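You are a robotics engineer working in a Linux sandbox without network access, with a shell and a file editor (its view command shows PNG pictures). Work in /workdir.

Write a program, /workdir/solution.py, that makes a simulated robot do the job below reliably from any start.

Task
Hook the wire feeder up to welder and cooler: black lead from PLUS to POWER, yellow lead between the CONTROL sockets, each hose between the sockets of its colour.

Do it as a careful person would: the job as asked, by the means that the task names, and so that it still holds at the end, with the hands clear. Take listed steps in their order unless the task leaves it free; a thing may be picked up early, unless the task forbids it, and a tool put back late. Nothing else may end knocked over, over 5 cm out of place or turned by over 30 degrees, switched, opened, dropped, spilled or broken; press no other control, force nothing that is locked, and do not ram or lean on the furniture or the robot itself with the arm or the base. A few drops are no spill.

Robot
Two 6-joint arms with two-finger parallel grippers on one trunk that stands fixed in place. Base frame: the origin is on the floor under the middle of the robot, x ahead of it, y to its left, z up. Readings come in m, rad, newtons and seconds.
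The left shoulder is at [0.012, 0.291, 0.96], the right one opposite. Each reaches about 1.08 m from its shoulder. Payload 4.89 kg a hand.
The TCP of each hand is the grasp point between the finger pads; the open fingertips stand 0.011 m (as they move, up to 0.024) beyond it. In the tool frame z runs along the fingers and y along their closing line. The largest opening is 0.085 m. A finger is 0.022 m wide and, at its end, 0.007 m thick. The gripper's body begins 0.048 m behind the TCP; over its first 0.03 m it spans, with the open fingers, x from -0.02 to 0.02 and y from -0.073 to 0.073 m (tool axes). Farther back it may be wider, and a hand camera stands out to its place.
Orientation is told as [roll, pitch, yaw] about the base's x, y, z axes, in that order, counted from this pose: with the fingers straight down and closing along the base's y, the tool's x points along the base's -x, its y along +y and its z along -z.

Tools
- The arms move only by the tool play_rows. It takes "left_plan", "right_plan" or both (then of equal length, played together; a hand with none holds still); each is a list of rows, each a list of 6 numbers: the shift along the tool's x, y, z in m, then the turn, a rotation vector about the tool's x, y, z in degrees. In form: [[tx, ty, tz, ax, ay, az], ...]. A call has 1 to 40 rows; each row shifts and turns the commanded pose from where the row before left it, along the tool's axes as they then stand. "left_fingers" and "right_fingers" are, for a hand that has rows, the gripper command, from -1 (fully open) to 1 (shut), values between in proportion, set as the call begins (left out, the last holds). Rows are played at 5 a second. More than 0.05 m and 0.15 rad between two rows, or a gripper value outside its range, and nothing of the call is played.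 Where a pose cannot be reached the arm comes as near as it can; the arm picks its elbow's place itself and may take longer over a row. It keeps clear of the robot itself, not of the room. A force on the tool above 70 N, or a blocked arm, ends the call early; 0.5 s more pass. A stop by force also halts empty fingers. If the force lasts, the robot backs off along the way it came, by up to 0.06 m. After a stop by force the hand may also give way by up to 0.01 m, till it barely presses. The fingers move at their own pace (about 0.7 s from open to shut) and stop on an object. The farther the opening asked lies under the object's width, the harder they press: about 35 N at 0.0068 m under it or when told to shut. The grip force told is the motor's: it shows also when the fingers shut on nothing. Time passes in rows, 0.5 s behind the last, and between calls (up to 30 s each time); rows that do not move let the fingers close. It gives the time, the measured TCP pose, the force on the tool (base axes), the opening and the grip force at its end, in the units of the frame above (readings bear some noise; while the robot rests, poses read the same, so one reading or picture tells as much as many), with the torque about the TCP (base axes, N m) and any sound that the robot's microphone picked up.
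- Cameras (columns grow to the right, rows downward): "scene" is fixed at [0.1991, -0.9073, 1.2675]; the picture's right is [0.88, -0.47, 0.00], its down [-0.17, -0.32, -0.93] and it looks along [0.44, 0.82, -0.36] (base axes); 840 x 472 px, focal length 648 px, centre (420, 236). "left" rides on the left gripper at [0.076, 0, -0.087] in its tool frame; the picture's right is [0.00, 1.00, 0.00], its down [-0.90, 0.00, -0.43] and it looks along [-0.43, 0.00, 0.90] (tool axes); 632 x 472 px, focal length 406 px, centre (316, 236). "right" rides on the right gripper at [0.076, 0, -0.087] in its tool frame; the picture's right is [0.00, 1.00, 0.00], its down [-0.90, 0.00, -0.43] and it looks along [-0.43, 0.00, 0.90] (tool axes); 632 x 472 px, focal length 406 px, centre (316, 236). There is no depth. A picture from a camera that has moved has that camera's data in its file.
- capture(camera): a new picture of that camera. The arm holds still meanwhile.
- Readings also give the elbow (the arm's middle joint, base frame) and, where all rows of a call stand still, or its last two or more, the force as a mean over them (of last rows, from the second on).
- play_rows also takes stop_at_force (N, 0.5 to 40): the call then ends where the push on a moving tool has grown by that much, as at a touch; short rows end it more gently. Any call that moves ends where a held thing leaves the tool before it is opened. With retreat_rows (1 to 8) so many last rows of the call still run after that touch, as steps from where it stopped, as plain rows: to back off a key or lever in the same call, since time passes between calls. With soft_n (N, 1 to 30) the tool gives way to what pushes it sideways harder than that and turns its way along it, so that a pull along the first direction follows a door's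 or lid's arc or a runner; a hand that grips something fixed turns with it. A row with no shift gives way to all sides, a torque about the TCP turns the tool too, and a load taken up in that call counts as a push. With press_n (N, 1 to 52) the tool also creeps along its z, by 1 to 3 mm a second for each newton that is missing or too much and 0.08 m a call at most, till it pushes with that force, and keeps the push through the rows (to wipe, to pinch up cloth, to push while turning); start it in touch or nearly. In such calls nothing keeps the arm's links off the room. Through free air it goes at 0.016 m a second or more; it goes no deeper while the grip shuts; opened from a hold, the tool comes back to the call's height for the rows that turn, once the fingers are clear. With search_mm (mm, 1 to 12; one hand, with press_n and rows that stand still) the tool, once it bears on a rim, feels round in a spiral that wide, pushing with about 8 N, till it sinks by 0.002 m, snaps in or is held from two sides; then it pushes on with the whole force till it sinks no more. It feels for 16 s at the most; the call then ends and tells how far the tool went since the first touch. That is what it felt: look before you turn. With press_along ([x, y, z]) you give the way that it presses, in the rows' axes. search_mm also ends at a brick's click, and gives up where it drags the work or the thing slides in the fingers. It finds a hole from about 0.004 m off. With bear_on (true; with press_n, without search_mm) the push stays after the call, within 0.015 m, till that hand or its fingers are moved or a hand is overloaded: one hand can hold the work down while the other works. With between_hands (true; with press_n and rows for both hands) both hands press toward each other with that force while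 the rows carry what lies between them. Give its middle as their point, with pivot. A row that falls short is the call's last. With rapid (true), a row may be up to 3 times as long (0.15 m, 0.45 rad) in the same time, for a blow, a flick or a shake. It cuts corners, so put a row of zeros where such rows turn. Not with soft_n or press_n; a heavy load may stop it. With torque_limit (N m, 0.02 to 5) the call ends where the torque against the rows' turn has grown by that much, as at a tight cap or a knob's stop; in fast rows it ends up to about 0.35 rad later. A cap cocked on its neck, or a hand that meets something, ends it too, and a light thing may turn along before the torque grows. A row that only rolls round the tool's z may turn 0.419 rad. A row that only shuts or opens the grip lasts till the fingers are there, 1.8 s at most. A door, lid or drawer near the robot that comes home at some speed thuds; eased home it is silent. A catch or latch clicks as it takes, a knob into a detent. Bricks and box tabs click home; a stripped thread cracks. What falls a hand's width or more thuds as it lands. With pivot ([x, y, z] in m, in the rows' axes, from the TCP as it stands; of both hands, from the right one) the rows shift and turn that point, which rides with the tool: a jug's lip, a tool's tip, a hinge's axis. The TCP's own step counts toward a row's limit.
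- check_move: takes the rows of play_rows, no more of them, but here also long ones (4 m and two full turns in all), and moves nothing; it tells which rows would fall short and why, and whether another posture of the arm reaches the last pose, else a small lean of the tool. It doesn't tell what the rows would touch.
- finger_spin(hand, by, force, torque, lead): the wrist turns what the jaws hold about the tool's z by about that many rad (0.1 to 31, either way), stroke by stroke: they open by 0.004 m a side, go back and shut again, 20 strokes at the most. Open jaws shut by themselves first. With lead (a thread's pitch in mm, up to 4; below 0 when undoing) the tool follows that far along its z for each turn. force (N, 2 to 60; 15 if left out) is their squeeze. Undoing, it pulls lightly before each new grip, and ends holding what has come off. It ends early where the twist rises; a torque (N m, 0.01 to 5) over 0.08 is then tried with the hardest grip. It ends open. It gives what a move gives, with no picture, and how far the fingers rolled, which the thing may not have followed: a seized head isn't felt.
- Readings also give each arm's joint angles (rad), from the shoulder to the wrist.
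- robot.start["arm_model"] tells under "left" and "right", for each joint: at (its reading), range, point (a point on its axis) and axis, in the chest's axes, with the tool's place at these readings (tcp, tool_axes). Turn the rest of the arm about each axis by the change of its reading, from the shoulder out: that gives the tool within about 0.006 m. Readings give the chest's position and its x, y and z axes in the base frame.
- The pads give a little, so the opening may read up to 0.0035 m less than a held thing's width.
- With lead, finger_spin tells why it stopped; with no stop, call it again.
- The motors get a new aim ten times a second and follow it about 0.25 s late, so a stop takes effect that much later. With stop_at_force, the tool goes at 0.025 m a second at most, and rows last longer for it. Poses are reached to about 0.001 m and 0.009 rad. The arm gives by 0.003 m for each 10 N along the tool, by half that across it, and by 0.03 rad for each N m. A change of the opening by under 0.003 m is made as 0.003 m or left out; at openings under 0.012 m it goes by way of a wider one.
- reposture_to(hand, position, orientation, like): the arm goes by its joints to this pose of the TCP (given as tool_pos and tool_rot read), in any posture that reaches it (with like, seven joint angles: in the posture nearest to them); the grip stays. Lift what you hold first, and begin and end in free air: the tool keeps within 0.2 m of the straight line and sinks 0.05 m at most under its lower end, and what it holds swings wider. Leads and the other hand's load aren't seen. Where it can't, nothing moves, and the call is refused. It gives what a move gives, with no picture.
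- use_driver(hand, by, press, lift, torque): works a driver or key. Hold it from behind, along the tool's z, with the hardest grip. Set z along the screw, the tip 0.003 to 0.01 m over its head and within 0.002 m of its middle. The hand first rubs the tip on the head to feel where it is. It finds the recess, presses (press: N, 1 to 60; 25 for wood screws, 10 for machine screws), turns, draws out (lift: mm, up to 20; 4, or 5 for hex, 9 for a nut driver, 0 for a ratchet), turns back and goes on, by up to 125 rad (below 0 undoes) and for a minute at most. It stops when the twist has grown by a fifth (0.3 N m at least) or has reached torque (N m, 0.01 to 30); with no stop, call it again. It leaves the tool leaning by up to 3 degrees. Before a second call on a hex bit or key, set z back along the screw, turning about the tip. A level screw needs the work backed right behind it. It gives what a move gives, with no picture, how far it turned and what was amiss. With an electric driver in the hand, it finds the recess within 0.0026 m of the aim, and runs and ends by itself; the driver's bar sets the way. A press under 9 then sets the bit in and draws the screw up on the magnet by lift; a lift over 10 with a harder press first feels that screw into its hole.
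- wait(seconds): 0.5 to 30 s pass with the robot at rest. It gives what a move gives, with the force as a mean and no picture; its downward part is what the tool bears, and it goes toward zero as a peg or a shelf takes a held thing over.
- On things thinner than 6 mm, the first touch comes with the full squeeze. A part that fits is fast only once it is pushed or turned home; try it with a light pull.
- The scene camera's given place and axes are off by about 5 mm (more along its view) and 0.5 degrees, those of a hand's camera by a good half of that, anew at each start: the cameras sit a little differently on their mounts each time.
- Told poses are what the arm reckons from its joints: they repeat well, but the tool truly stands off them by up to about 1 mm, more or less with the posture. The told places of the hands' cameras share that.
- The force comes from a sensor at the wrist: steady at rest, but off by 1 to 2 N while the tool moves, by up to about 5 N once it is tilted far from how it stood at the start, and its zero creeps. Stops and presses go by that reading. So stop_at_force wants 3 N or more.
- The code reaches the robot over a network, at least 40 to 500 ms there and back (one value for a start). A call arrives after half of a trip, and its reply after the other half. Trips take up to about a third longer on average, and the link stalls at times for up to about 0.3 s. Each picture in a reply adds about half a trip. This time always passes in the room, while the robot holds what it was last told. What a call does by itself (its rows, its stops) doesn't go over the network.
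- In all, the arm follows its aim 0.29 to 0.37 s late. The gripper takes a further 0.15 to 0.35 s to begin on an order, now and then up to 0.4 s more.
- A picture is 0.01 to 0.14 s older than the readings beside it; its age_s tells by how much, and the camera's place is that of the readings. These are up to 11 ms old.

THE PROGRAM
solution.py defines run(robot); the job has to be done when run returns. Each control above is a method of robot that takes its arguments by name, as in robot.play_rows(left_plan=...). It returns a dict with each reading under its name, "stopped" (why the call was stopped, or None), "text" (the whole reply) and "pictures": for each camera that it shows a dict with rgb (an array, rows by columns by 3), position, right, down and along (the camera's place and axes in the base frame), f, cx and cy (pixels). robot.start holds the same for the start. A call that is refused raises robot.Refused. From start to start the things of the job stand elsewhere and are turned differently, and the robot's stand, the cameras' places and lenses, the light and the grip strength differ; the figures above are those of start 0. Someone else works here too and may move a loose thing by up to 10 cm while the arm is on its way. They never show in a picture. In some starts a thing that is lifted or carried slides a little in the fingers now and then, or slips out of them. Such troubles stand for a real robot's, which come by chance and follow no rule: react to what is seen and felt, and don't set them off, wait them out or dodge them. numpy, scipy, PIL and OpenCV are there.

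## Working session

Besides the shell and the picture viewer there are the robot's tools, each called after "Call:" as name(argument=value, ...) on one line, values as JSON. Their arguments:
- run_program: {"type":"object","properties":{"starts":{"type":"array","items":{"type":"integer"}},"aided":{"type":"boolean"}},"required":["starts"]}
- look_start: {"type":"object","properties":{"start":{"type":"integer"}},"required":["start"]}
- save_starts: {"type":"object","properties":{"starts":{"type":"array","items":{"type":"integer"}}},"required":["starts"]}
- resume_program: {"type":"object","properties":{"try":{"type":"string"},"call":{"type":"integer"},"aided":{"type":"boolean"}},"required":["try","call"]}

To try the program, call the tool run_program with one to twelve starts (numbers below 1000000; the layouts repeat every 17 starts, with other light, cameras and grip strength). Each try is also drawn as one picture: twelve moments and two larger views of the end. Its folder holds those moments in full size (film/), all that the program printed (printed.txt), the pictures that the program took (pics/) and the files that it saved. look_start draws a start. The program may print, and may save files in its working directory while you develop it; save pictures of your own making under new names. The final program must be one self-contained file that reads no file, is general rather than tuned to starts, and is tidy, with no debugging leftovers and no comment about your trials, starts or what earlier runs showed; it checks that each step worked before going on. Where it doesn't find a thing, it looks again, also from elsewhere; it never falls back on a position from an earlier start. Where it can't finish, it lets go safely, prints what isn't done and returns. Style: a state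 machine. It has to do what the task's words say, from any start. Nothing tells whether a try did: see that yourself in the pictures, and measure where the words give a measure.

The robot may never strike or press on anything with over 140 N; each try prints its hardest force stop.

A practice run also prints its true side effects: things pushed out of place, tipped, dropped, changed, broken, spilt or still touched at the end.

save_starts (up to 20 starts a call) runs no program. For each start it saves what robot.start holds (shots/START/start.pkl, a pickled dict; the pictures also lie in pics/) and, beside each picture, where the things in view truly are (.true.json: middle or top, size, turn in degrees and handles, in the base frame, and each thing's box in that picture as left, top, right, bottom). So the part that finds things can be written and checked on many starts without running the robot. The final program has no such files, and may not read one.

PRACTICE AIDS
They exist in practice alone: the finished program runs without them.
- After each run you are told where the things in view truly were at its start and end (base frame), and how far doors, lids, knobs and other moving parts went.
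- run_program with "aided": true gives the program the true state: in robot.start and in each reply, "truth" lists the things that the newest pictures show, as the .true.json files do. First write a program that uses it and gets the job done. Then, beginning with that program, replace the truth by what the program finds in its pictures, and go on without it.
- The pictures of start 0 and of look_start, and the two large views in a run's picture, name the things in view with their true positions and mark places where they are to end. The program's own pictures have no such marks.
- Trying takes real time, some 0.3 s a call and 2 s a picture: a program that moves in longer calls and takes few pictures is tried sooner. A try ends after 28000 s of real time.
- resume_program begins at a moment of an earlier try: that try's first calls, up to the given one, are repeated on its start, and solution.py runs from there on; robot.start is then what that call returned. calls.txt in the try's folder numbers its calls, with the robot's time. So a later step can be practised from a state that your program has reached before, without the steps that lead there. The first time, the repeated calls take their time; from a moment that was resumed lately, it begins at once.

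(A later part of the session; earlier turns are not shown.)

```bash
cd /workdir && cat src/e_room.py src/e2_hand.py
```

```text
class Room:
    """Knows where the bench and the machines are, and takes the hand round them."""

    def __init__(self, arm, machines):
        self.arm, self.machines = arm, machines
        self.load = np.zeros((0, 3))          # points of what the hand holds, in the tool's axes
        self.sockets = []
        self.update()

    def update(self):
        machines = self.machines.values()
        self.boxes = [box for machine in machines for box in machine.boxes]
        self.heading = bearing(sum(ahead(machine.heading) for machine in machines))
        self.bench_z = np.mean([machine.centre[2] for machine in machines]) - SOCKET_HEIGHT

    @property
    def plug_boxes(self):
        """The plugs that are in their sockets, each with the stiff start of its cable."""
        return [Box(socket.pose, (socket.shape.pin - end, -radius, -radius), (0, radius, radius))
                for socket in self.sockets if socket.fill is not Fill.EMPTY
                for end, radius in ((socket.shape.length, socket.shape.radius), (socket.shape.length + 0.025, socket.shape.cable))]

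    def gaps(self, poses, opening=None):
        """For each pose, the hand's distance from the machines and its height over the bench:
        of the hand as it is now, with its load, or else of the bare hand with that opening."""
        local = hand_points(opening) if opening else np.concatenate([hand_points(self.arm.opening), self.load])
        points = np.array([pose.points(local) for pose in poses])
        return np.min([box.distance(points).min(1) for box in self.boxes], 0), points[..., 2].min(1) - self.bench_z

    def allows(self, pose, margin, opening=None):
        return self.gaps([pose], opening)[0][0] >= margin and self.arm.reaches(pose)

    def travel(self, goal, **options):
        """Takes the hand to `goal` by a way that keeps clear, more slowly where there is little room."""
        start, away = self.arm.pose, -ahead(self.heading)
        gaps, heights = self.gaps([start, goal])
        least_gap, least_height = min(0.02, gaps.min() - 0.002), min(0.065, heights.min() - 0.002)
        detours = [0.05 * away + 0.02 * UP, 0.1 * away + 0.04 * UP, 0.17 * away + 0.08 * UP, 0.1 * away + 0.25 * UP]
        routes = [[]] + [[start.shifted(d), goal.shifted(d)] for d in detours]
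        for vias in routes:
            stops, poses = [start, *vias, goal], []
            for a, b in zip(stops, stops[1:]):
                count = int(np.ceil(max(length(b.place - a.place) / 0.006, length(b.angles - a.angles) / 0.025, 1)))
                poses += [a.toward(b, (k + 1) / count) for k in range(count)]
            gaps, heights = self.gaps(poses)
            if gaps.min() >= least_gap and heights.min() >= least_height and all(map(self.arm.reaches, vias)):
                rows, k = [], 0
                while k < len(poses) - 1:
                    rows.append(poses[k])
                    k += int(np.clip(gaps[k:k + 10].min() / 0.01, 1, min(5, 1 + (len(poses) - k) // 3, k + 2)))
                return self.arm.play(rows + [goal], **options) and length(self.arm.pose.place - goal.place) < 0.01
        return False


def viewpoint(target, heading, dip, distance, lean):
    """The pose from which the camera sees `target` that far off, looking down by `dip`."""
    axes = facing(wrap(heading), lean)
    return Pose(target - distance * level(heading, -dip)[:, 0] - axes @ CAMERA, axes)


# ---------------------------------------------------------------- handling plugs

STIFFNESS = 3300.0            # of the arm against a push, N/m
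CLEAR, BARRED = 0.03, 1.0     # the clutter of a grip that does not count, and that rules it out


class Fill(Enum):
    EMPTY = auto()
    LOOSE = auto()            # a plug has been put in, but may not have latched
    HOME = auto()


@dataclass(eq=False)
class Socket:
    name: str
    colour: str
    centre: np.ndarray
    heading: float
    fill: Fill = Fill.EMPTY

    @property
    def shape(self):
        return SHAPES[self.colour]

    @property
    def pose(self):
        return Pose(self.centre, level(self.heading))

    def plug_at(self, depth):
        """A plug in line with the socket, the tip of its pin that far in."""
        return Plug(self.colour, self.centre + (depth - self.shape.grip) * ahead(self.heading), self.heading)

    def depth(self, plug):
        return self.pose.local(plug.at(0))[0]


@dataclass
class Grip:
    pose: Pose
    width: float              # of what is taken
    opening: float            # on the way down
    clutter: float = 0.0      # the share of the fingers' way that other things seem to take


def grip_pose(axis_point, heading, pitch, depth, lean):
    """Puts the pads round an axis, so that the fingertips reach `depth` under it."""
    axes = facing(wrap(heading), lean + pitch)
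    reach = (lowest(0, lean) - depth) / np.cos(lean)
    return Pose(axis_point - reach * axes[:, 2], axes)


def share_taken(views, pose, lengthwise, across, heights, but=None):
    """The share of these columns, given in a tool's axes, in which a lead seems to be."""
    return occupied(views, pose.points(grid(lengthwise, across, heights)), but).reshape(-1, len(heights)).max(1).mean()


class Hand:
    """Plans grips, takes a plug, knows where it sits in the fingers and pushes it in."""

    def __init__(self, room):
        self.arm, self.room = room.arm, room
        self.held = self.colour = self.unloaded = None
        self.midline = 0.0    # where the camera sees the middle between the pads, along the tool's y
        self.higher = 0.0     # how much higher the bench was last felt than it is seen
        self.in_vain = []     # places where a grip has failed

    def barred(self, pose, width, views, colour, reach):
        """Whether a grip has failed here, or another lead passes over what it takes, within `reach` along it."""
        over = fingertip(width) - np.arange(width + 0.012, 0.06, 0.003)
        return (any(length(place - pose.place) < 0.012 for place in self.in_vain)
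                or share_taken(views, pose, np.linspace(-reach, reach, 15), [-0.3 * width, 0.3 * width], over, colour) > 0.1)

    def clutter(self, pose, opening, views):
        """The share of the worse finger's way down that no view shows to be free. Seated plugs bar the way."""
        way = np.concatenate([pose.backed(back).points(hand_points(opening)) for back in np.arange(0, 0.05, 0.005)])
        if any(box.distance(way).min() < -0.002 for box in self.room.plug_boxes):
            return BARRED
        finger, heights = opening / 2 + np.linspace(0.0005, 0.0085, 5), fingertip(opening) - np.arange(0.002, 0.06, 0.003)
        return max(share_taken(views, pose, np.linspace(-PAD, PAD, 9), side * finger, heights) for side in (-1, 1))

    def best_grip(self, poses, width, views, colour, reach):
        """The first clear grip among `poses`, else the least cluttered; None if the hand can take none."""
        grips = []
        for pose in poses:
            if self.room.allows(pose, 0.005, 0.035) and self.room.allows(pose.backed(0.08), 0.01, 0.035):
                barred = self.barred(pose, width, views, colour, reach)
                for opening in width + np.array([0.012, 0.009, 0.006]):
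                    grips.append(Grip(pose, width, opening, self.clutter(pose, opening, views) + BARRED * barred))
                    if grips[-1].clutter < CLEAR:
                        return grips[-1]
        return min(grips, key=lambda grip: grip.clutter, default=None)

    def plug_grip(self, plug, views):
        shape = plug.shape
        depth = min(plug.middle[2] - self.room.bench_z - 0.001, shape.radius + 0.005)
        poses = (grip_pose(plug.at(shape.grip + back), plug.heading, plug.pitch, depth, lean)
                 for lean, back in product((LEAN, 28 * DEG), (0, 0.004, -0.003)))
        return self.best_grip(poses, 2 * shape.radius, views, plug.colour, 0.02)

    def cable_grip(self, plug, trace, views):
        radius = plug.shape.cable
        poses = (grip_pose(place, heading + turn, 0, radius - 0.001, lean) for place, heading in trace for turn in (0, np.pi)
                 if abs(wrap(heading + turn - self.room.heading)) < 110 * DEG for lean in (6 * DEG, 22 * DEG))
        return self.best_grip(poses, 2 * radius, views, plug.colour, PAD)

    def best_roll(self, way, socket):
        """The poses of `way`, rolled about a socket's axis as far as it takes to clear the machine next to it."""
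        def clearance(poses):
            return np.minimum(self.room.gaps(poses, 2 * socket.shape.radius + 0.012)[0], 0.006).round(3).sum()

        ways = ([pose.rolled(socket.pose, roll * DEG) for pose in way] for roll in (0, 8, -8, 16, -16, 24, -24))
        return max(ways, key=lambda poses: (self.arm.reaches(poses[-1]), clearance(poses)))

    def centred(self, pose):
        return pose.shifted(-self.midline * pose.axes[:, 1])

    def descend(self, grip):
        """Lowers the fingers to `grip`, feeling for the bench. False, with the hand back up, where they can't."""
        arm, bench_z, goal = self.arm, self.room.bench_z, self.centred(grip.pose)
        arm.fingers(grip.opening)
        if not self.room.travel(goal.backed(0.06)):
            return False
        arm.settle(goal.backed(0.06))
        aim = goal.place[2] - lowest(0, goal.angles[1])
        deeper = 0.005 if aim < bench_z + 0.002 else 0.0
        free = (arm.line(goal.backed(0.012), 0.005, stop_at_force=4)
                and arm.line(goal.backed(-deeper), 0.002, stop_at_force=4))
        felt = arm.pose.place[2] - lowest(arm.opening, arm.pose.angles[1])
        note("touch", not free, felt - aim)
        if felt > aim + 0.002:
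            self.in_vain.append(grip.pose.place)
            arm.line(goal.backed(0.08), 0.012)
            return False
        if not free:
            arm.line(arm.pose.backed(0.0018), 0.002)
        self.higher = felt - bench_z if deeper and not free else 0.0
        return True

    def slide(self, way, grip):
        """Runs the open fingers along the bench, by these poses, to `grip`. False, with the hand back up,
        where they are blocked."""
        self.arm.fingers(grip.width + 0.008)
        for pose in way + [grip.pose]:
            if not self.arm.line(self.centred(pose).shifted((self.higher + 0.0008) * UP), 0.004, stop_at_force=6):
                self.in_vain.append(grip.pose.place)
                self.let_go(grip.width)
                return False
        return True

    def close_on(self, grip):
        """Shuts the fingers; where they don't hold just what was meant, the hand goes back up."""
        self.arm.fingers(0)
        note("opening", self.arm.opening)
        if -0.0035 < self.arm.opening - grip.width < 0.002:
            return True
        self.in_vain.append(grip.pose.place)
        self.let_go(max(self.arm.opening, grip.width))
        return False

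    def hold(self, plug):
        """Notes where `plug` sits in the hand; the pads centre it and line it up."""
        tool, self.colour = self.arm.pose, plug.colour
        x, _, z = tool.local(plug.middle)
        self.held = Pose(np.array([x, self.midline, z]), facing(0, tool.angles[1] - plug.pitch).T)
        self.room.load = self.held.points(grid([plug.shape.grip], [-0.005, 0.005], [-0.005, 0.005]))

    @property
    def plug(self):
        pose = self.arm.pose @ self.held
        return Plug(self.colour, pose.place, bearing(pose.axes[:, 0]), np.arcsin(pose.axes[2, 0]))

    def pose_for(self, plug):
        """The tool's pose that puts the held plug where `plug` is."""
        return plug.pose @ self.held.inverse

    def let_go(self, width):
        self.arm.fingers(width + 0.012)
        self.held, self.room.load = None, np.zeros((0, 3))
        self.arm.line(self.arm.pose.backed(0.08), 0.012)

    def tare(self):
        self.arm.play([], rest=3)
        self.unloaded = self.arm.force

    def load(self, socket):
        """The hand's push on a socket: inward, to the left and up."""
        return (self.unloaded - self.arm.force) @ level(socket.heading)

    def step(self, socket, inward, rigid):
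        """A short move into a socket. A rigid grip gives way to side forces; a plug pushed from
        behind would buckle that way, so there the hand keeps to the socket's axis."""
        sideways = self.load(socket)[1:] / STIFFNESS if rigid else socket.pose.local(self.plug.middle)[1:]
        self.arm.nudge(level(socket.heading) @ np.r_[inward, -0.5 * sideways], rest=3)
        note("push", socket.depth(self.plug), self.load(socket), socket.pose.local(self.plug.middle)[1:] * 1000)

    def push(self, socket, force, depth, rigid=True):
        """Pushes, step by step, till a latch snaps or up to that force or depth."""
        snaps = self.arm.snaps
        for _ in range(25):
            missing = force - self.load(socket)[0]
            if self.arm.snaps > snaps or missing < 0 or socket.depth(self.plug) > depth:
                break
            self.step(socket, min(0.003, 0.0005 + missing / STIFFNESS), rigid)

    def ease(self, socket, rigid=True):
        for _ in range(3):
            if abs(self.load(socket)[0]) > 4:
                self.step(socket, -0.85 * self.load(socket)[0] / STIFFNESS, rigid)


class Eyes:
    """Takes the hand's camera to where it can see, and finds the plugs with it."""

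    def __init__(self, room, survey):
        self.arm, self.room, self.survey = room.arm, room, survey

    def go_to(self, poses):
        """Goes to the first of `poses` that the hand can take; False if there is none."""
        return any(self.room.allows(pose, 0.015) and self.room.travel(pose) for pose in poses)

    def view(self, hidden=()):
        solids = [box.corners for box in self.room.boxes + list(hidden)]
        return BenchView(self.arm.picture(), self.survey.mount, self.room.bench_z, solids)

    def study(self, machine):
        """Adds close views of a machine's sockets to the survey, and gives them."""
        views = []
        for turn, dip in ((30, 42), (0, 55), (0, 24), (-30, 42), (15, 32), (-15, 32), (0, 42)):
            if len(views) >= 4 and min(map(self.survey.close_sightings, machine.rings)) >= 2:
                break
            if self.go_to(viewpoint(machine.centre, machine.heading + turn * DEG, dip * DEG, distance,
                                    CAMERA_DIP + (5 - dip) * DEG) for distance in (0.25, 0.29, 0.33)):
                views.append(self.survey.add(self.arm.picture()))
                self.room.update()
        return views

    def search(self, sockets, wanted, turn):
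        """Loose plugs for these sockets, each with the view that shows it, sought from above the bench
        at one place after another. A doubtful one is given only where there is no clear one."""
        heading, found = self.room.heading, []
        row = Pose(np.mean([socket.centre for socket in sockets], 0) - SOCKET_HEIGHT * UP, level(heading))
        for back, right in ((0.16, 0.03), (0.16, 0.25), (0.16, -0.2), (0.35, 0.03), (0.16, 0.45)):
            if self.go_to(viewpoint(row.points(np.array([-back, -right, 0])), heading + turn, 66 * DEG, distance, 10 * DEG)
                          for distance in (0.42, 0.36)):
                view = self.view(self.room.plug_boxes)
                found += [(plug, view) for plug in find_plugs(view, sockets[0].colour)]
            found.sort(key=lambda sighting: -sighting[0].score)
            clear = [(plug, view) for k, (plug, view) in enumerate(found) if plug.score > 0.72
                     and all(length(plug.middle - other.middle) > 0.015 for other, _ in found[:k])]
            if len(clear) >= wanted:
                break
        return clear[:wanted] or [(plug, view) for plug, view in found[:1] if plug.score > 0.55]

    def examine(self, guess, overview, flip):
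        """A loose plug's pose from a side view and one from above, and these views; None where they don't show it."""
        side = (np.sign(wrap(self.room.heading - guess.heading)) or 1) * (-1 if flip else 1)
        plug, views = guess, []
        for turns, dip, lean in (((55, -55, 90, -90, 130, -130), 50, 24), ((0, 20, -20, 45, -45, 90, -90, 150), 66, 14)):
            if not self.go_to(viewpoint(plug.at(0.035), plug.heading + side * turn * DEG, dip * DEG, distance, lean * DEG)
                              for turn in turns for distance in (0.2, 0.25)):
                return None, views
            views.append(self.view())
            plug = triangulate(overview, views[0], guess) if len(views) == 1 else settle_plug(views, plug)
        likeness = max(plug_likeness(view, plug) for view in views)
        note("likeness", likeness, plug)
        return (plug if plug.score > 0.4 and max(likeness + 0.3, plug.score) > 0.8 else None), views

    def look_along(self, plug):
        """Views of a plug's cable and what is round it; the last is from straight behind."""
        return [self.view() for turns in ((-35, 35), (0, 15, -15))
                if self.go_to(viewpoint(plug.at(0.11), self.room.heading + turn * DEG, 68 * DEG, distance, 8 * DEG)
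                              for turn in turns for distance in (0.4, 0.34))]

    def in_hand(self, plug):
        """The held plug as the camera sees it. Unless it has clearly slid, only its side is taken from the picture."""
        views = [self.view([Box(self.arm.pose, (-PAD, -0.03, -0.03), (PAD, 0.03, fingertip(self.arm.opening)))])]
        kept = fit_plug(views, plug, UNMOVED, (0.004, 0.002, 0.001))
        slid = max((fit_plug(views, plug.moved([forward, 0, 0, 0, pitch * DEG]), IN_HAND)
                    for forward, pitch in ((0, 0), (0.008, 0), (-0.008, 0), (0, 18), (0, -18))), key=lambda fit: fit.score)
        note("hold", kept, slid)
        if slid.score > kept.score + 0.2 and length(slid.at(0) - plug.at(0)) > 0.0025:
            return slid
        return plug.moved([0, plug.pose.local(kept.middle)[1] * (kept.score > 0.4), 0, 0, 0])

    def in_socket(self, socket):
        """The plug that sits in a socket, from the best pair of views; None where none shows."""
        views, best = [], None
        starts = [socket.plug_at(socket.shape.pin - out).moved([0, 0, -0.4 * out, 0, 15 * out]) for out in (0, 0.004, 0.008)]
        for turn in (-28, 28, 0, -55, 55):
            if self.go_to(viewpoint(starts[0].middle, socket.heading + turn * DEG, dip * DEG, distance, 16 * DEG)
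                          for dip, distance in ((62, 0.22), (58, 0.25), (54, 0.3))):
                view = self.view()
                fits = [fit_plug([other, view], start, IN_SOCKET) for other in views for start in starts]
                best = max(fits + [best] * bool(best), key=lambda fit: fit.score, default=None)
                views.append(view)
            if best and (best.score > 0.75 or best.score < 0.3 and len(views) > 2):
                break
        note("socket", socket, best and (socket.depth(best) - socket.shape.pin), best)
        return best if best and best.score > 0.45 else None


def lead_maps(views, floor, colour):
    """Two look-up trees of these places on the bench: those under a hanging lead, and with them those
    where a lead of another colour lies."""
    high = np.max([occupied(views, floor + height * UP) for height in np.arange(0.024, 0.055, 0.004)], 0) > 0.5
    low = occupied(views, floor + 0.004 * UP, colour) > 0.5
    return cKDTree(floor[high, :2]), cKDTree(floor[high | low, :2])


def drag_goal(room, plug, hold, sockets, views, least):
    """Where the hand, with a plug's cable at the pose `hold`, goes to move the plug by at least that much to
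    a clear place near the first of its sockets. A short piece of cable carries the plug; a long one only tows it."""
    socket, other = sockets
    row = Pose(np.r_[socket.centre[:2], room.bench_z], level(room.heading))
    floor = row.points(grid(np.arange(-0.33, 0.02, 0.003), np.arange(-0.33, 0.33, 0.003), [0]))
    hanging, leads = lead_maps(views, floor, plug.colour)
    offset = (plug.middle - hold.points(np.array([0, 0, fingertip(0)]))) * [1, 1, 0]
    tips, span = plug.middle - offset, length(offset)
    stiff, stance = ramp(span, 0.13, 0.08), wrap(hold.angles[0] - room.heading)
    turn = level(stiff * (np.clip(stance + wrap(room.heading - plug.heading), -100 * DEG, 100 * DEG) - stance))

    def cost(shift):
        held = tips + shift
        towed = unit(offset - shift + 1e-9) * min(span, length(offset - shift))
        middle = held + stiff * turn @ offset + (1 - stiff) * towed
        body = middle + np.arange(-0.04, 0.021, 0.01)[:, None] * unit(middle - held + 1e-9)
        way = np.linspace(tips, held, 12)[:, :2]
        crowded = ramp(leads.query(body[:, :2])[0], 0.04, 0.016).mean()
        crossed = 0.3 * ramp(hanging.query(way)[0].min(), 0.02, 0.008)
        crossed += 0.1 * ramp(leads.query(way)[0].min(), 0.008, 0.003)
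        far = 0.5 * length(shift) + 0.3 * length(middle - row.place)
        unmoved = ramp(length(middle - plug.middle), least, least - 0.02)
        off_limits = ramp(row.local(middle)[0], -0.09, -0.06) + ramp(row.local(held)[0], -0.28, -0.33)
        taut = ramp(length(held - other.centre) + span, 0.34, 0.42) * (other.fill is not Fill.EMPTY)
        return crowded + crossed + far + unmoved + off_limits + taut

    shifts = grid(np.arange(-0.16, 0.07, 0.01), np.arange(-0.16, 0.165, 0.01), [0]) @ row.axes.T
    for shift in sorted(shifts, key=cost):
        goal = Pose(tips + shift + turn @ (hold.place - tips), turn @ hold.axes)
        gaps, _ = room.gaps([hold.toward(goal, share) for share in np.linspace(0, 1, 12)])
        if gaps.min() > 0.004 and room.arm.reaches(goal):
            note("drag", float(stiff), row.local(plug.middle)[:2] * 1000, shift @ row.axes * 1000, float(cost(shift)))
            return goal
    return hold
```

```bash
cd /workdir && cat src/f_job.py; cat dev/build.py dev/ed.py
```

```text
# ---------------------------------------------------------------- the job

# Each lead with its ends, in the order that lets its loose end swing clear of the other leads.
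LINKS = (("black lead", "black", ("feeder", "POWER"), ("welder", "PLUS")),
         ("yellow lead", "yellow", ("welder", "CONTROL"), ("feeder", "CONTROL")),
         ("red hose", "red", ("feeder", "OUT"), ("cooler", "RETURN")),
         ("blue hose", "blue", ("feeder", "IN"), ("cooler", "SUPPLY")))
CARRY_HEIGHT = 0.08           # of a held plug over the bench: above the plugs that are seated
STAND_OFF = 0.012             # of the pin from its socket before the push
SNAG = 12                     # the pull on a carried lead that stops the move
GRIPPED_PUSH, FIRM_PUSH = 34, 46
TRIES, ROUNDS = 9, 3          # setbacks that a plug may have in a round; rounds over all leads


class State(Enum):
    PARK = auto()
    SURVEY = auto()
    CHOOSE = auto()
    FIND = auto()
    DESCEND = auto()
    FOLLOW = auto()
    SLIDE = auto()
    DRAG = auto()
    GRIP = auto()
    CARRY = auto()
    AIM = auto()
    INSERT = auto()
    CHECK = auto()
    PRESS = auto()
    PUT_BACK = auto()
    INSPECT = auto()
    FINISH = auto()
    DONE = auto()


@dataclass(eq=False)
class Lead:
    name: str
    sockets: list
    setbacks: list            # the states that have failed since a plug of this lead last went home

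    def sockets_that_are(self, fill):
        return [socket for socket in self.sockets if socket.fill is fill]

    @property
    def done(self):
        return self.sockets == self.sockets_that_are(Fill.HOME)


class Job:
    def __init__(self, robot):
        self.robot = robot
        self.arm = Arm(robot, "right")
        self.state = State.PARK
        self.leads, self.rounds = [], 0
        self.room = self.eyes = self.hand = None
        self.lead = self.socket = self.plug = self.views = self.grip = self.trace = self.cable = None

    def run(self):
        steps = {State.PARK: self.park, State.SURVEY: self.survey, State.CHOOSE: self.choose, State.FIND: self.find,
                 State.DESCEND: self.descend, State.FOLLOW: self.follow, State.SLIDE: self.slide, State.DRAG: self.drag,
                 State.GRIP: self.take, State.CARRY: self.carry, State.AIM: self.aim, State.INSERT: self.insert,
                 State.CHECK: self.check, State.PRESS: self.press, State.PUT_BACK: self.put_back,
                 State.INSPECT: self.inspect, State.FINISH: self.finish}
        while self.state is not State.DONE:
            try:
                self.state = steps[self.state]()
            except Exception as error:
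                self.state = self.fault(error)

    def fault(self, error):
        """A refused call or a failed computation: the hand lets go safely and the job goes on where it can."""
        reason = f"{self.state.name} broke off ({error})"
        if self.lead is None or self.state is State.PUT_BACK:
            print(reason)
            return State.DONE if self.state is State.FINISH else State.FINISH
        if self.state in (State.INSERT, State.PRESS):
            self.socket.fill = Fill.LOOSE
        return self.setback(reason, State.PUT_BACK)

    @property
    def sockets(self):
        return [socket for lead in self.leads for socket in lead.sockets]

    def setback(self, reason, state=State.CHOOSE):
        print(f"{self.lead.name}: {reason}")
        self.lead.setbacks.append(self.state)
        return state

    def park(self):
        """Lifts both hands and takes the left one back beside the trunk, out of the way."""
        left = Arm(self.robot, "left")
        left.nudge(0.05 * UP, 0.03)
        left.line(Pose(np.array([0.35, 0.42, left.pose.place[2]]), left.pose.axes), 0.04)
        self.arm.nudge(0.03 * UP, 0.03)
        return State.SURVEY

    def survey(self):
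        """Looks round from high up till the three machines are known, then studies each from close by."""
        survey, home = Survey(), self.arm.pose.place
        for shift, heading in product(([0, 0, 0], [0, 0.2, 0], [0.15, 0, 0], [0.1, -0.2, 0]), (0, 40, 80, -40)):
            self.arm.line(Pose(home + shift, facing(heading * DEG, LEAN)), 0.035)
            survey.add(self.arm.picture())
            machines = group_rings(survey.rings)
            if len(machines) == len(MODELS):
                break
        else:
            print("Not done: no lead is plugged in, as the three machines were not found.")
            return State.FINISH
        self.room = Room(self.arm, machines)
        self.eyes, self.hand = Eyes(self.room, survey), Hand(self.room)
        views = {name: self.eyes.study(machines[name]) for name in ("cooler", "feeder", "welder")}

        def socket(colour, name, word):
            """The socket of that colour; where a machine has two, the lettering decides."""
            machine = machines[name]
            ring = max((ring for ring in machine.rings if ring.colour == colour),
                       key=lambda ring: sum(label_likeness(view, ring.centre, machine.heading, word) for view in views[name]))
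            return Socket(f"{name} {word}", colour, ring.centre, machine.heading)

        self.leads = [Lead(name, [socket(colour, *end) for end in ends], []) for name, colour, *ends in LINKS]
        self.room.sockets = self.sockets
        return State.CHOOSE

    def choose(self):
        self.lead = next((lead for lead in self.leads if not lead.done and len(lead.setbacks) < TRIES), None)
        if self.lead is None:
            return State.INSPECT
        self.arm.fingers(WIDEST)
        return State.CHECK if self.lead.sockets_that_are(Fill.LOOSE) else State.FIND

    def pair_up(self, sockets, found):
        """The socket to fill next and the sighting of its plug. Ends keep their sides, so the lead stays untwisted."""
        if len(found) < 2:
            return min(sockets, key=lambda socket: length(socket.centre - found[0][0].middle)), found[0]
        way = sockets[0].centre - sockets[1].centre
        found = sorted(found, key=lambda sighting: -sighting[0].middle @ way)
        crosses = [(sockets[0].centre - found[1][0].middle) @ way < 0, (sockets[1].centre - found[0][0].middle) @ way > 0]
        end = crosses.index(False) if any(crosses) else len(self.lead.setbacks) // 4 % 2
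        return sockets[end], found[end]

    def find(self):
        """Finds a loose plug of the lead, measures it and decides how to take it."""
        lead, tries = self.lead, len(self.lead.setbacks)
        empty = lead.sockets_that_are(Fill.EMPTY)
        found = self.eyes.search(lead.sockets, len(empty), (0, 30, -30)[tries % 3] * DEG)
        if not found:
            return self.setback("no loose plug found")
        self.socket, (guess, overview) = self.pair_up(empty, found)
        plug, views = self.eyes.examine(guess, overview, flip=tries % 2)
        self.plug, self.views, self.grip = plug or guess, [overview, *views], None
        if plug is None:
            again = lead.setbacks[-1:] == [State.FIND]
            return self.setback("the plug did not show at a close look", State.FOLLOW if again else State.CHOOSE)
        self.grip = self.hand.plug_grip(plug, self.views)
        raised = plug.middle[2] > self.room.bench_z + plug.shape.radius + 0.01
        allowed = np.inf if lead.setbacks[-2:] == [State.FOLLOW] * 2 else BARRED if raised else 2 * CLEAR
        return State.DESCEND if self.grip and self.grip.clutter < allowed else State.FOLLOW

    def descend(self):
        """Comes down on the plug from above."""
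        return State.GRIP if self.hand.descend(self.grip) else self.setback("a finger landed on something")

    def follow(self):
        """Follows the cable of a plug that is hemmed in, and puts the fingers round it where there is room."""
        plug = self.plug
        self.views += self.eyes.look_along(plug)
        self.trace = trace_cable(self.views[-1], plug)
        self.cable = self.hand.cable_grip(plug, self.trace, self.views)
        note("cable", self.cable, self.cable and float(length(self.cable.pose.place - self.plug.middle)))
        if not (self.cable and self.hand.descend(self.cable)):
            return self.setback("no place to take the cable")
        pose = self.cable.pose
        close_behind = length(pose.place - plug.middle) < 0.11 and abs(wrap(pose.angles[0] - plug.heading)) < 57 * DEG
        return State.SLIDE if close_behind and self.grip and self.grip.clutter < BARRED else State.DRAG

    def slide(self):
        """Runs the open fingers up the cable to the plug: they shove the other leads aside."""
        plug, lean = self.plug, self.grip.pose.angles[1]
        left = length((self.cable.pose.place - plug.middle)[:2]) - 0.012
        way = [grip_pose(place, heading, 0, plug.shape.cable - 0.001, lean)
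               for place, heading in self.trace[::-1] if length(place - plug.middle) < left]
        return State.GRIP if self.hand.slide(way[::2], self.grip) else self.setback("the way up the cable was blocked")

    def drag(self):
        """Takes the lead by its cable and draws the plug to where the fingers can get round it."""
        arm = self.arm
        if not self.hand.close_on(self.cable):
            return self.setback("the fingers did not close on the cable alone")
        start, lift = arm.pose, 0.02 * UP
        sockets = sorted(self.lead.sockets, key=lambda socket: socket is not self.socket)
        least = 0.035 + 0.015 * self.lead.setbacks.count(State.DRAG)
        goal = drag_goal(self.room, self.plug, start, sockets, self.views, least)
        if arm.nudge(lift, 0.004, stop_at_force=8):
            arm.line(goal.shifted(lift), 0.005, stop_at_force=8)
        arm.nudge((start.place[2] - arm.pose.place[2]) * UP, 0.004, stop_at_force=5)
        self.hand.let_go(self.cable.width)
        return self.setback("the plug had to be drawn out")

    def take(self):
        if not self.hand.close_on(self.grip):
            return self.setback("the fingers did not close on the plug alone")
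        self.hand.hold(self.plug.moved([0, 0, self.hand.higher, 0, 0]))
        return State.CARRY

    def over_socket(self, before):
        """The tool's pose with the held plug at carrying height, that far before the socket."""
        return self.hand.pose_for(self.socket.plug_at(-before)).shifted((CARRY_HEIGHT - SOCKET_HEIGHT) * UP)

    def still_held(self):
        return self.arm.opening > 2 * self.socket.shape.radius - 0.003

    def carry(self):
        """Lifts the plug and takes it to where the camera sees it against the bench."""
        arm = self.arm
        rise = self.room.bench_z + CARRY_HEIGHT - self.hand.plug.middle[2]
        if (arm.line(arm.pose.backed(rise / np.cos(LEAN)), 0.005, stop_at_force=SNAG)
                and self.room.travel(self.over_socket(0.1), stop_at_force=SNAG) and self.still_held()):
            return State.AIM
        if not self.still_held():
            return self.setback("the plug slipped from the fingers", State.PUT_BACK)
        self.hand.in_vain.append(self.grip.pose.place)
        return self.setback("the lead caught on something", State.PUT_BACK)

    def aim(self):
        """Looks whether the plug has slid in the fingers, and brings it before its socket."""
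        arm, hand, socket = self.arm, self.hand, self.socket
        seen = self.eyes.in_hand(hand.plug)
        hand.midline = np.clip(arm.pose.local(seen.middle)[1], -0.003, 0.003)
        hand.hold(seen)
        depths = (-STAND_OFF, 0, 0.7 * socket.shape.pin, socket.shape.pin)
        way = [self.over_socket(0.035)] + [hand.pose_for(socket.plug_at(depth)) for depth in depths]
        above, before, _, at_latch, _ = hand.best_roll(way, socket)
        note("roll", before.angles / DEG, hand.midline, self.room.gaps([above, before, at_latch], arm.opening)[0] * 1000)
        if not self.room.allows(at_latch, 0.001, arm.opening):
            return self.setback("the plug sits askew in the fingers", State.PUT_BACK)
        if self.room.travel(above, stop_at_force=SNAG) and arm.line(before, 0.005, stop_at_force=SNAG) and self.still_held():
            arm.settle(before)
            return State.INSERT
        return self.setback("the way to the socket failed", State.PUT_BACK)

    def insert(self):
        """Feels the pin into its hole and pushes as hard as the pads allow."""
        arm, hand, socket, pin = self.arm, self.hand, self.socket, self.socket.shape.pin
        snaps, again = arm.snaps, self.lead.setbacks[-1:] == [State.INSERT]

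        def short_by(distance):
            return arm.snaps == snaps and socket.depth(hand.plug) < pin - distance

        hand.tare()
        arm.nudge(STAND_OFF * ahead(socket.heading), rest=3, stop_at_force=8)
        hand.push(socket, 10, pin)
        if short_by(0.0085):
            arm.play([], rest=3, press_n=10, search_mm=6, press_along=(arm.pose.axes.T @ ahead(socket.heading)).tolist())
            arm.play([], rest=3)
            note("search", socket.depth(hand.plug), hand.load(socket))
        if short_by(0.0065):
            hand.push(socket, GRIPPED_PUSH if again else 20, pin - 0.006)
        if short_by(0.0065):
            arm.nudge(-0.04 * ahead(socket.heading), 0.005)
            return self.setback("the pin did not go in", State.PUT_BACK if again else State.CARRY)
        if arm.snaps == snaps:
            hand.push(socket, GRIPPED_PUSH, pin + 0.003)
        hand.ease(socket)
        return self.release(snaps)

    def release(self, snaps):
        """Lets the plug go in its socket; it is home if the latch has been heard since."""
        self.hand.let_go(2 * self.socket.shape.radius)
        if self.arm.snaps == snaps:
            self.socket.fill = Fill.LOOSE
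            return self.setback(f"not yet latched at {self.socket.name}")
        self.socket.fill = Fill.HOME
        self.lead.setbacks.clear()
        self.hand.in_vain.clear()
        return State.CHOOSE

    def check(self):
        """Looks at a socket whose plug may not have latched."""
        socket = self.socket = self.lead.sockets_that_are(Fill.LOOSE)[0]
        self.plug = self.eyes.in_socket(socket)
        if self.plug is None:
            socket.fill = Fill.EMPTY
        elif State.PRESS in self.lead.setbacks and socket.depth(self.plug) > socket.shape.pin - 0.002:
            socket.fill = Fill.HOME
        else:
            return State.PRESS
        return State.CHOOSE

    def press(self):
        """The pads slip on a sleeve before a stiff latch gives: grips behind the plug's taper and pushes on that."""
        arm, hand, socket, shape = self.arm, self.hand, self.socket, self.socket.shape
        neck = self.plug.at(shape.length)
        straight = socket.plug_at(socket.depth(self.plug))
        pose = grip_pose(neck - PAD * ahead(socket.heading), socket.heading, 0, 0.015, LEAN)
        pose, _ = hand.best_roll([pose, pose.shifted(0.008 * ahead(socket.heading))], socket)
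        if not hand.descend(Grip(pose, 2 * shape.neck, 2 * shape.radius + 0.008)):
            return self.setback("no room behind the plug")
        snaps = arm.snaps
        arm.fingers(0)
        note("neck", arm.opening)
        arm.nudge(straight.at(shape.length) - neck, 0.002)
        lift = (0, 0.0015, -0.0015)[self.lead.setbacks.count(State.PRESS) % 3]
        hand.hold(straight.moved([0, 0, -lift, 0, 0]))
        hand.tare()
        hand.push(socket, FIRM_PUSH, shape.pin + 0.008, rigid=False)
        hand.ease(socket, rigid=False)
        return self.release(snaps)

    def put_back(self):
        """Lays a plug that is still carried down where it was taken, and lets go."""
        arm = self.arm
        if self.hand.held and self.socket.fill is Fill.EMPTY and self.still_held():
            self.room.travel(self.grip.pose.backed(0.05), stop_at_force=SNAG)
            arm.line(arm.pose.backed((self.grip.pose.place[2] - arm.pose.place[2]) / np.cos(LEAN)), 0.005, stop_at_force=5)
        if arm.opening < 0.04:
            self.hand.let_go(max(arm.opening, 2 * self.socket.shape.radius))
        return State.CHOOSE

    def inspect(self):
        """Looks at every socket once more; what is amiss gets another round."""
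        self.arm.fingers(WIDEST)
        for socket in sorted(self.sockets, key=lambda socket: socket.centre @ leftward(self.room.heading)):
            plug = self.eyes.in_socket(socket)
            if plug is None:
                socket.fill = Fill.EMPTY
            elif socket.fill is Fill.EMPTY or socket.depth(plug) < socket.shape.pin - 0.0028:
                socket.fill = Fill.LOOSE
        self.rounds += 1
        self.hand.in_vain.clear()
        for lead in self.leads:
            lead.setbacks.clear()
        return State.FINISH if self.rounds == ROUNDS or all(lead.done for lead in self.leads) else State.CHOOSE

    def finish(self):
        """Takes the hand clear and tells what is not done."""
        self.lead = None
        self.arm.fingers(WIDEST)
        if self.room:
            self.room.travel(self.arm.pose.shifted(0.1 * UP - 0.1 * ahead(self.room.heading)))
        for lead in self.leads:
            for socket in lead.sockets:
                if socket.fill is not Fill.HOME:
                    print(f"Not done: {lead.name} at {socket.name}.")
        return State.DONE


def run(robot):
    Job(robot).run()
import sys,re,glob
key=lambda f:f.split('/')[-1].replace('b2_','b~').replace('e2_','e~')
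s=''.join(open(f).read() for f in sorted(glob.glob('/workdir/src/*.py'),key=key))
open('/workdir/dev/lib.py','w').write(s)
if len(sys.argv)>1 and sys.argv[1]=='final':
    s=''.join(l for l in s.splitlines(True) if not re.match(r'\s+note\(',l))
else:
    states=re.findall(r'State\.\w+: self\.(\w+)',s)
    s+=f'\n_STATES={states}\n'+open('/workdir/dev/wrap.py').read()+'\n'+'\n'.join(sys.argv[1:])+'\n'
open('/workdir/solution.py','w').write(s)
compile(s,'solution.py','exec'); print(len(s.splitlines()),'lines')
def sub(p,*pairs):
    p='/workdir/'+p; s=open(p).read()
    for a,b in zip(pairs[::2],pairs[1::2]):
        assert s.count(a)==1,(p,a,s.count(a))
        s=s.replace(a,b)
    open(p,'w').write(s)
```

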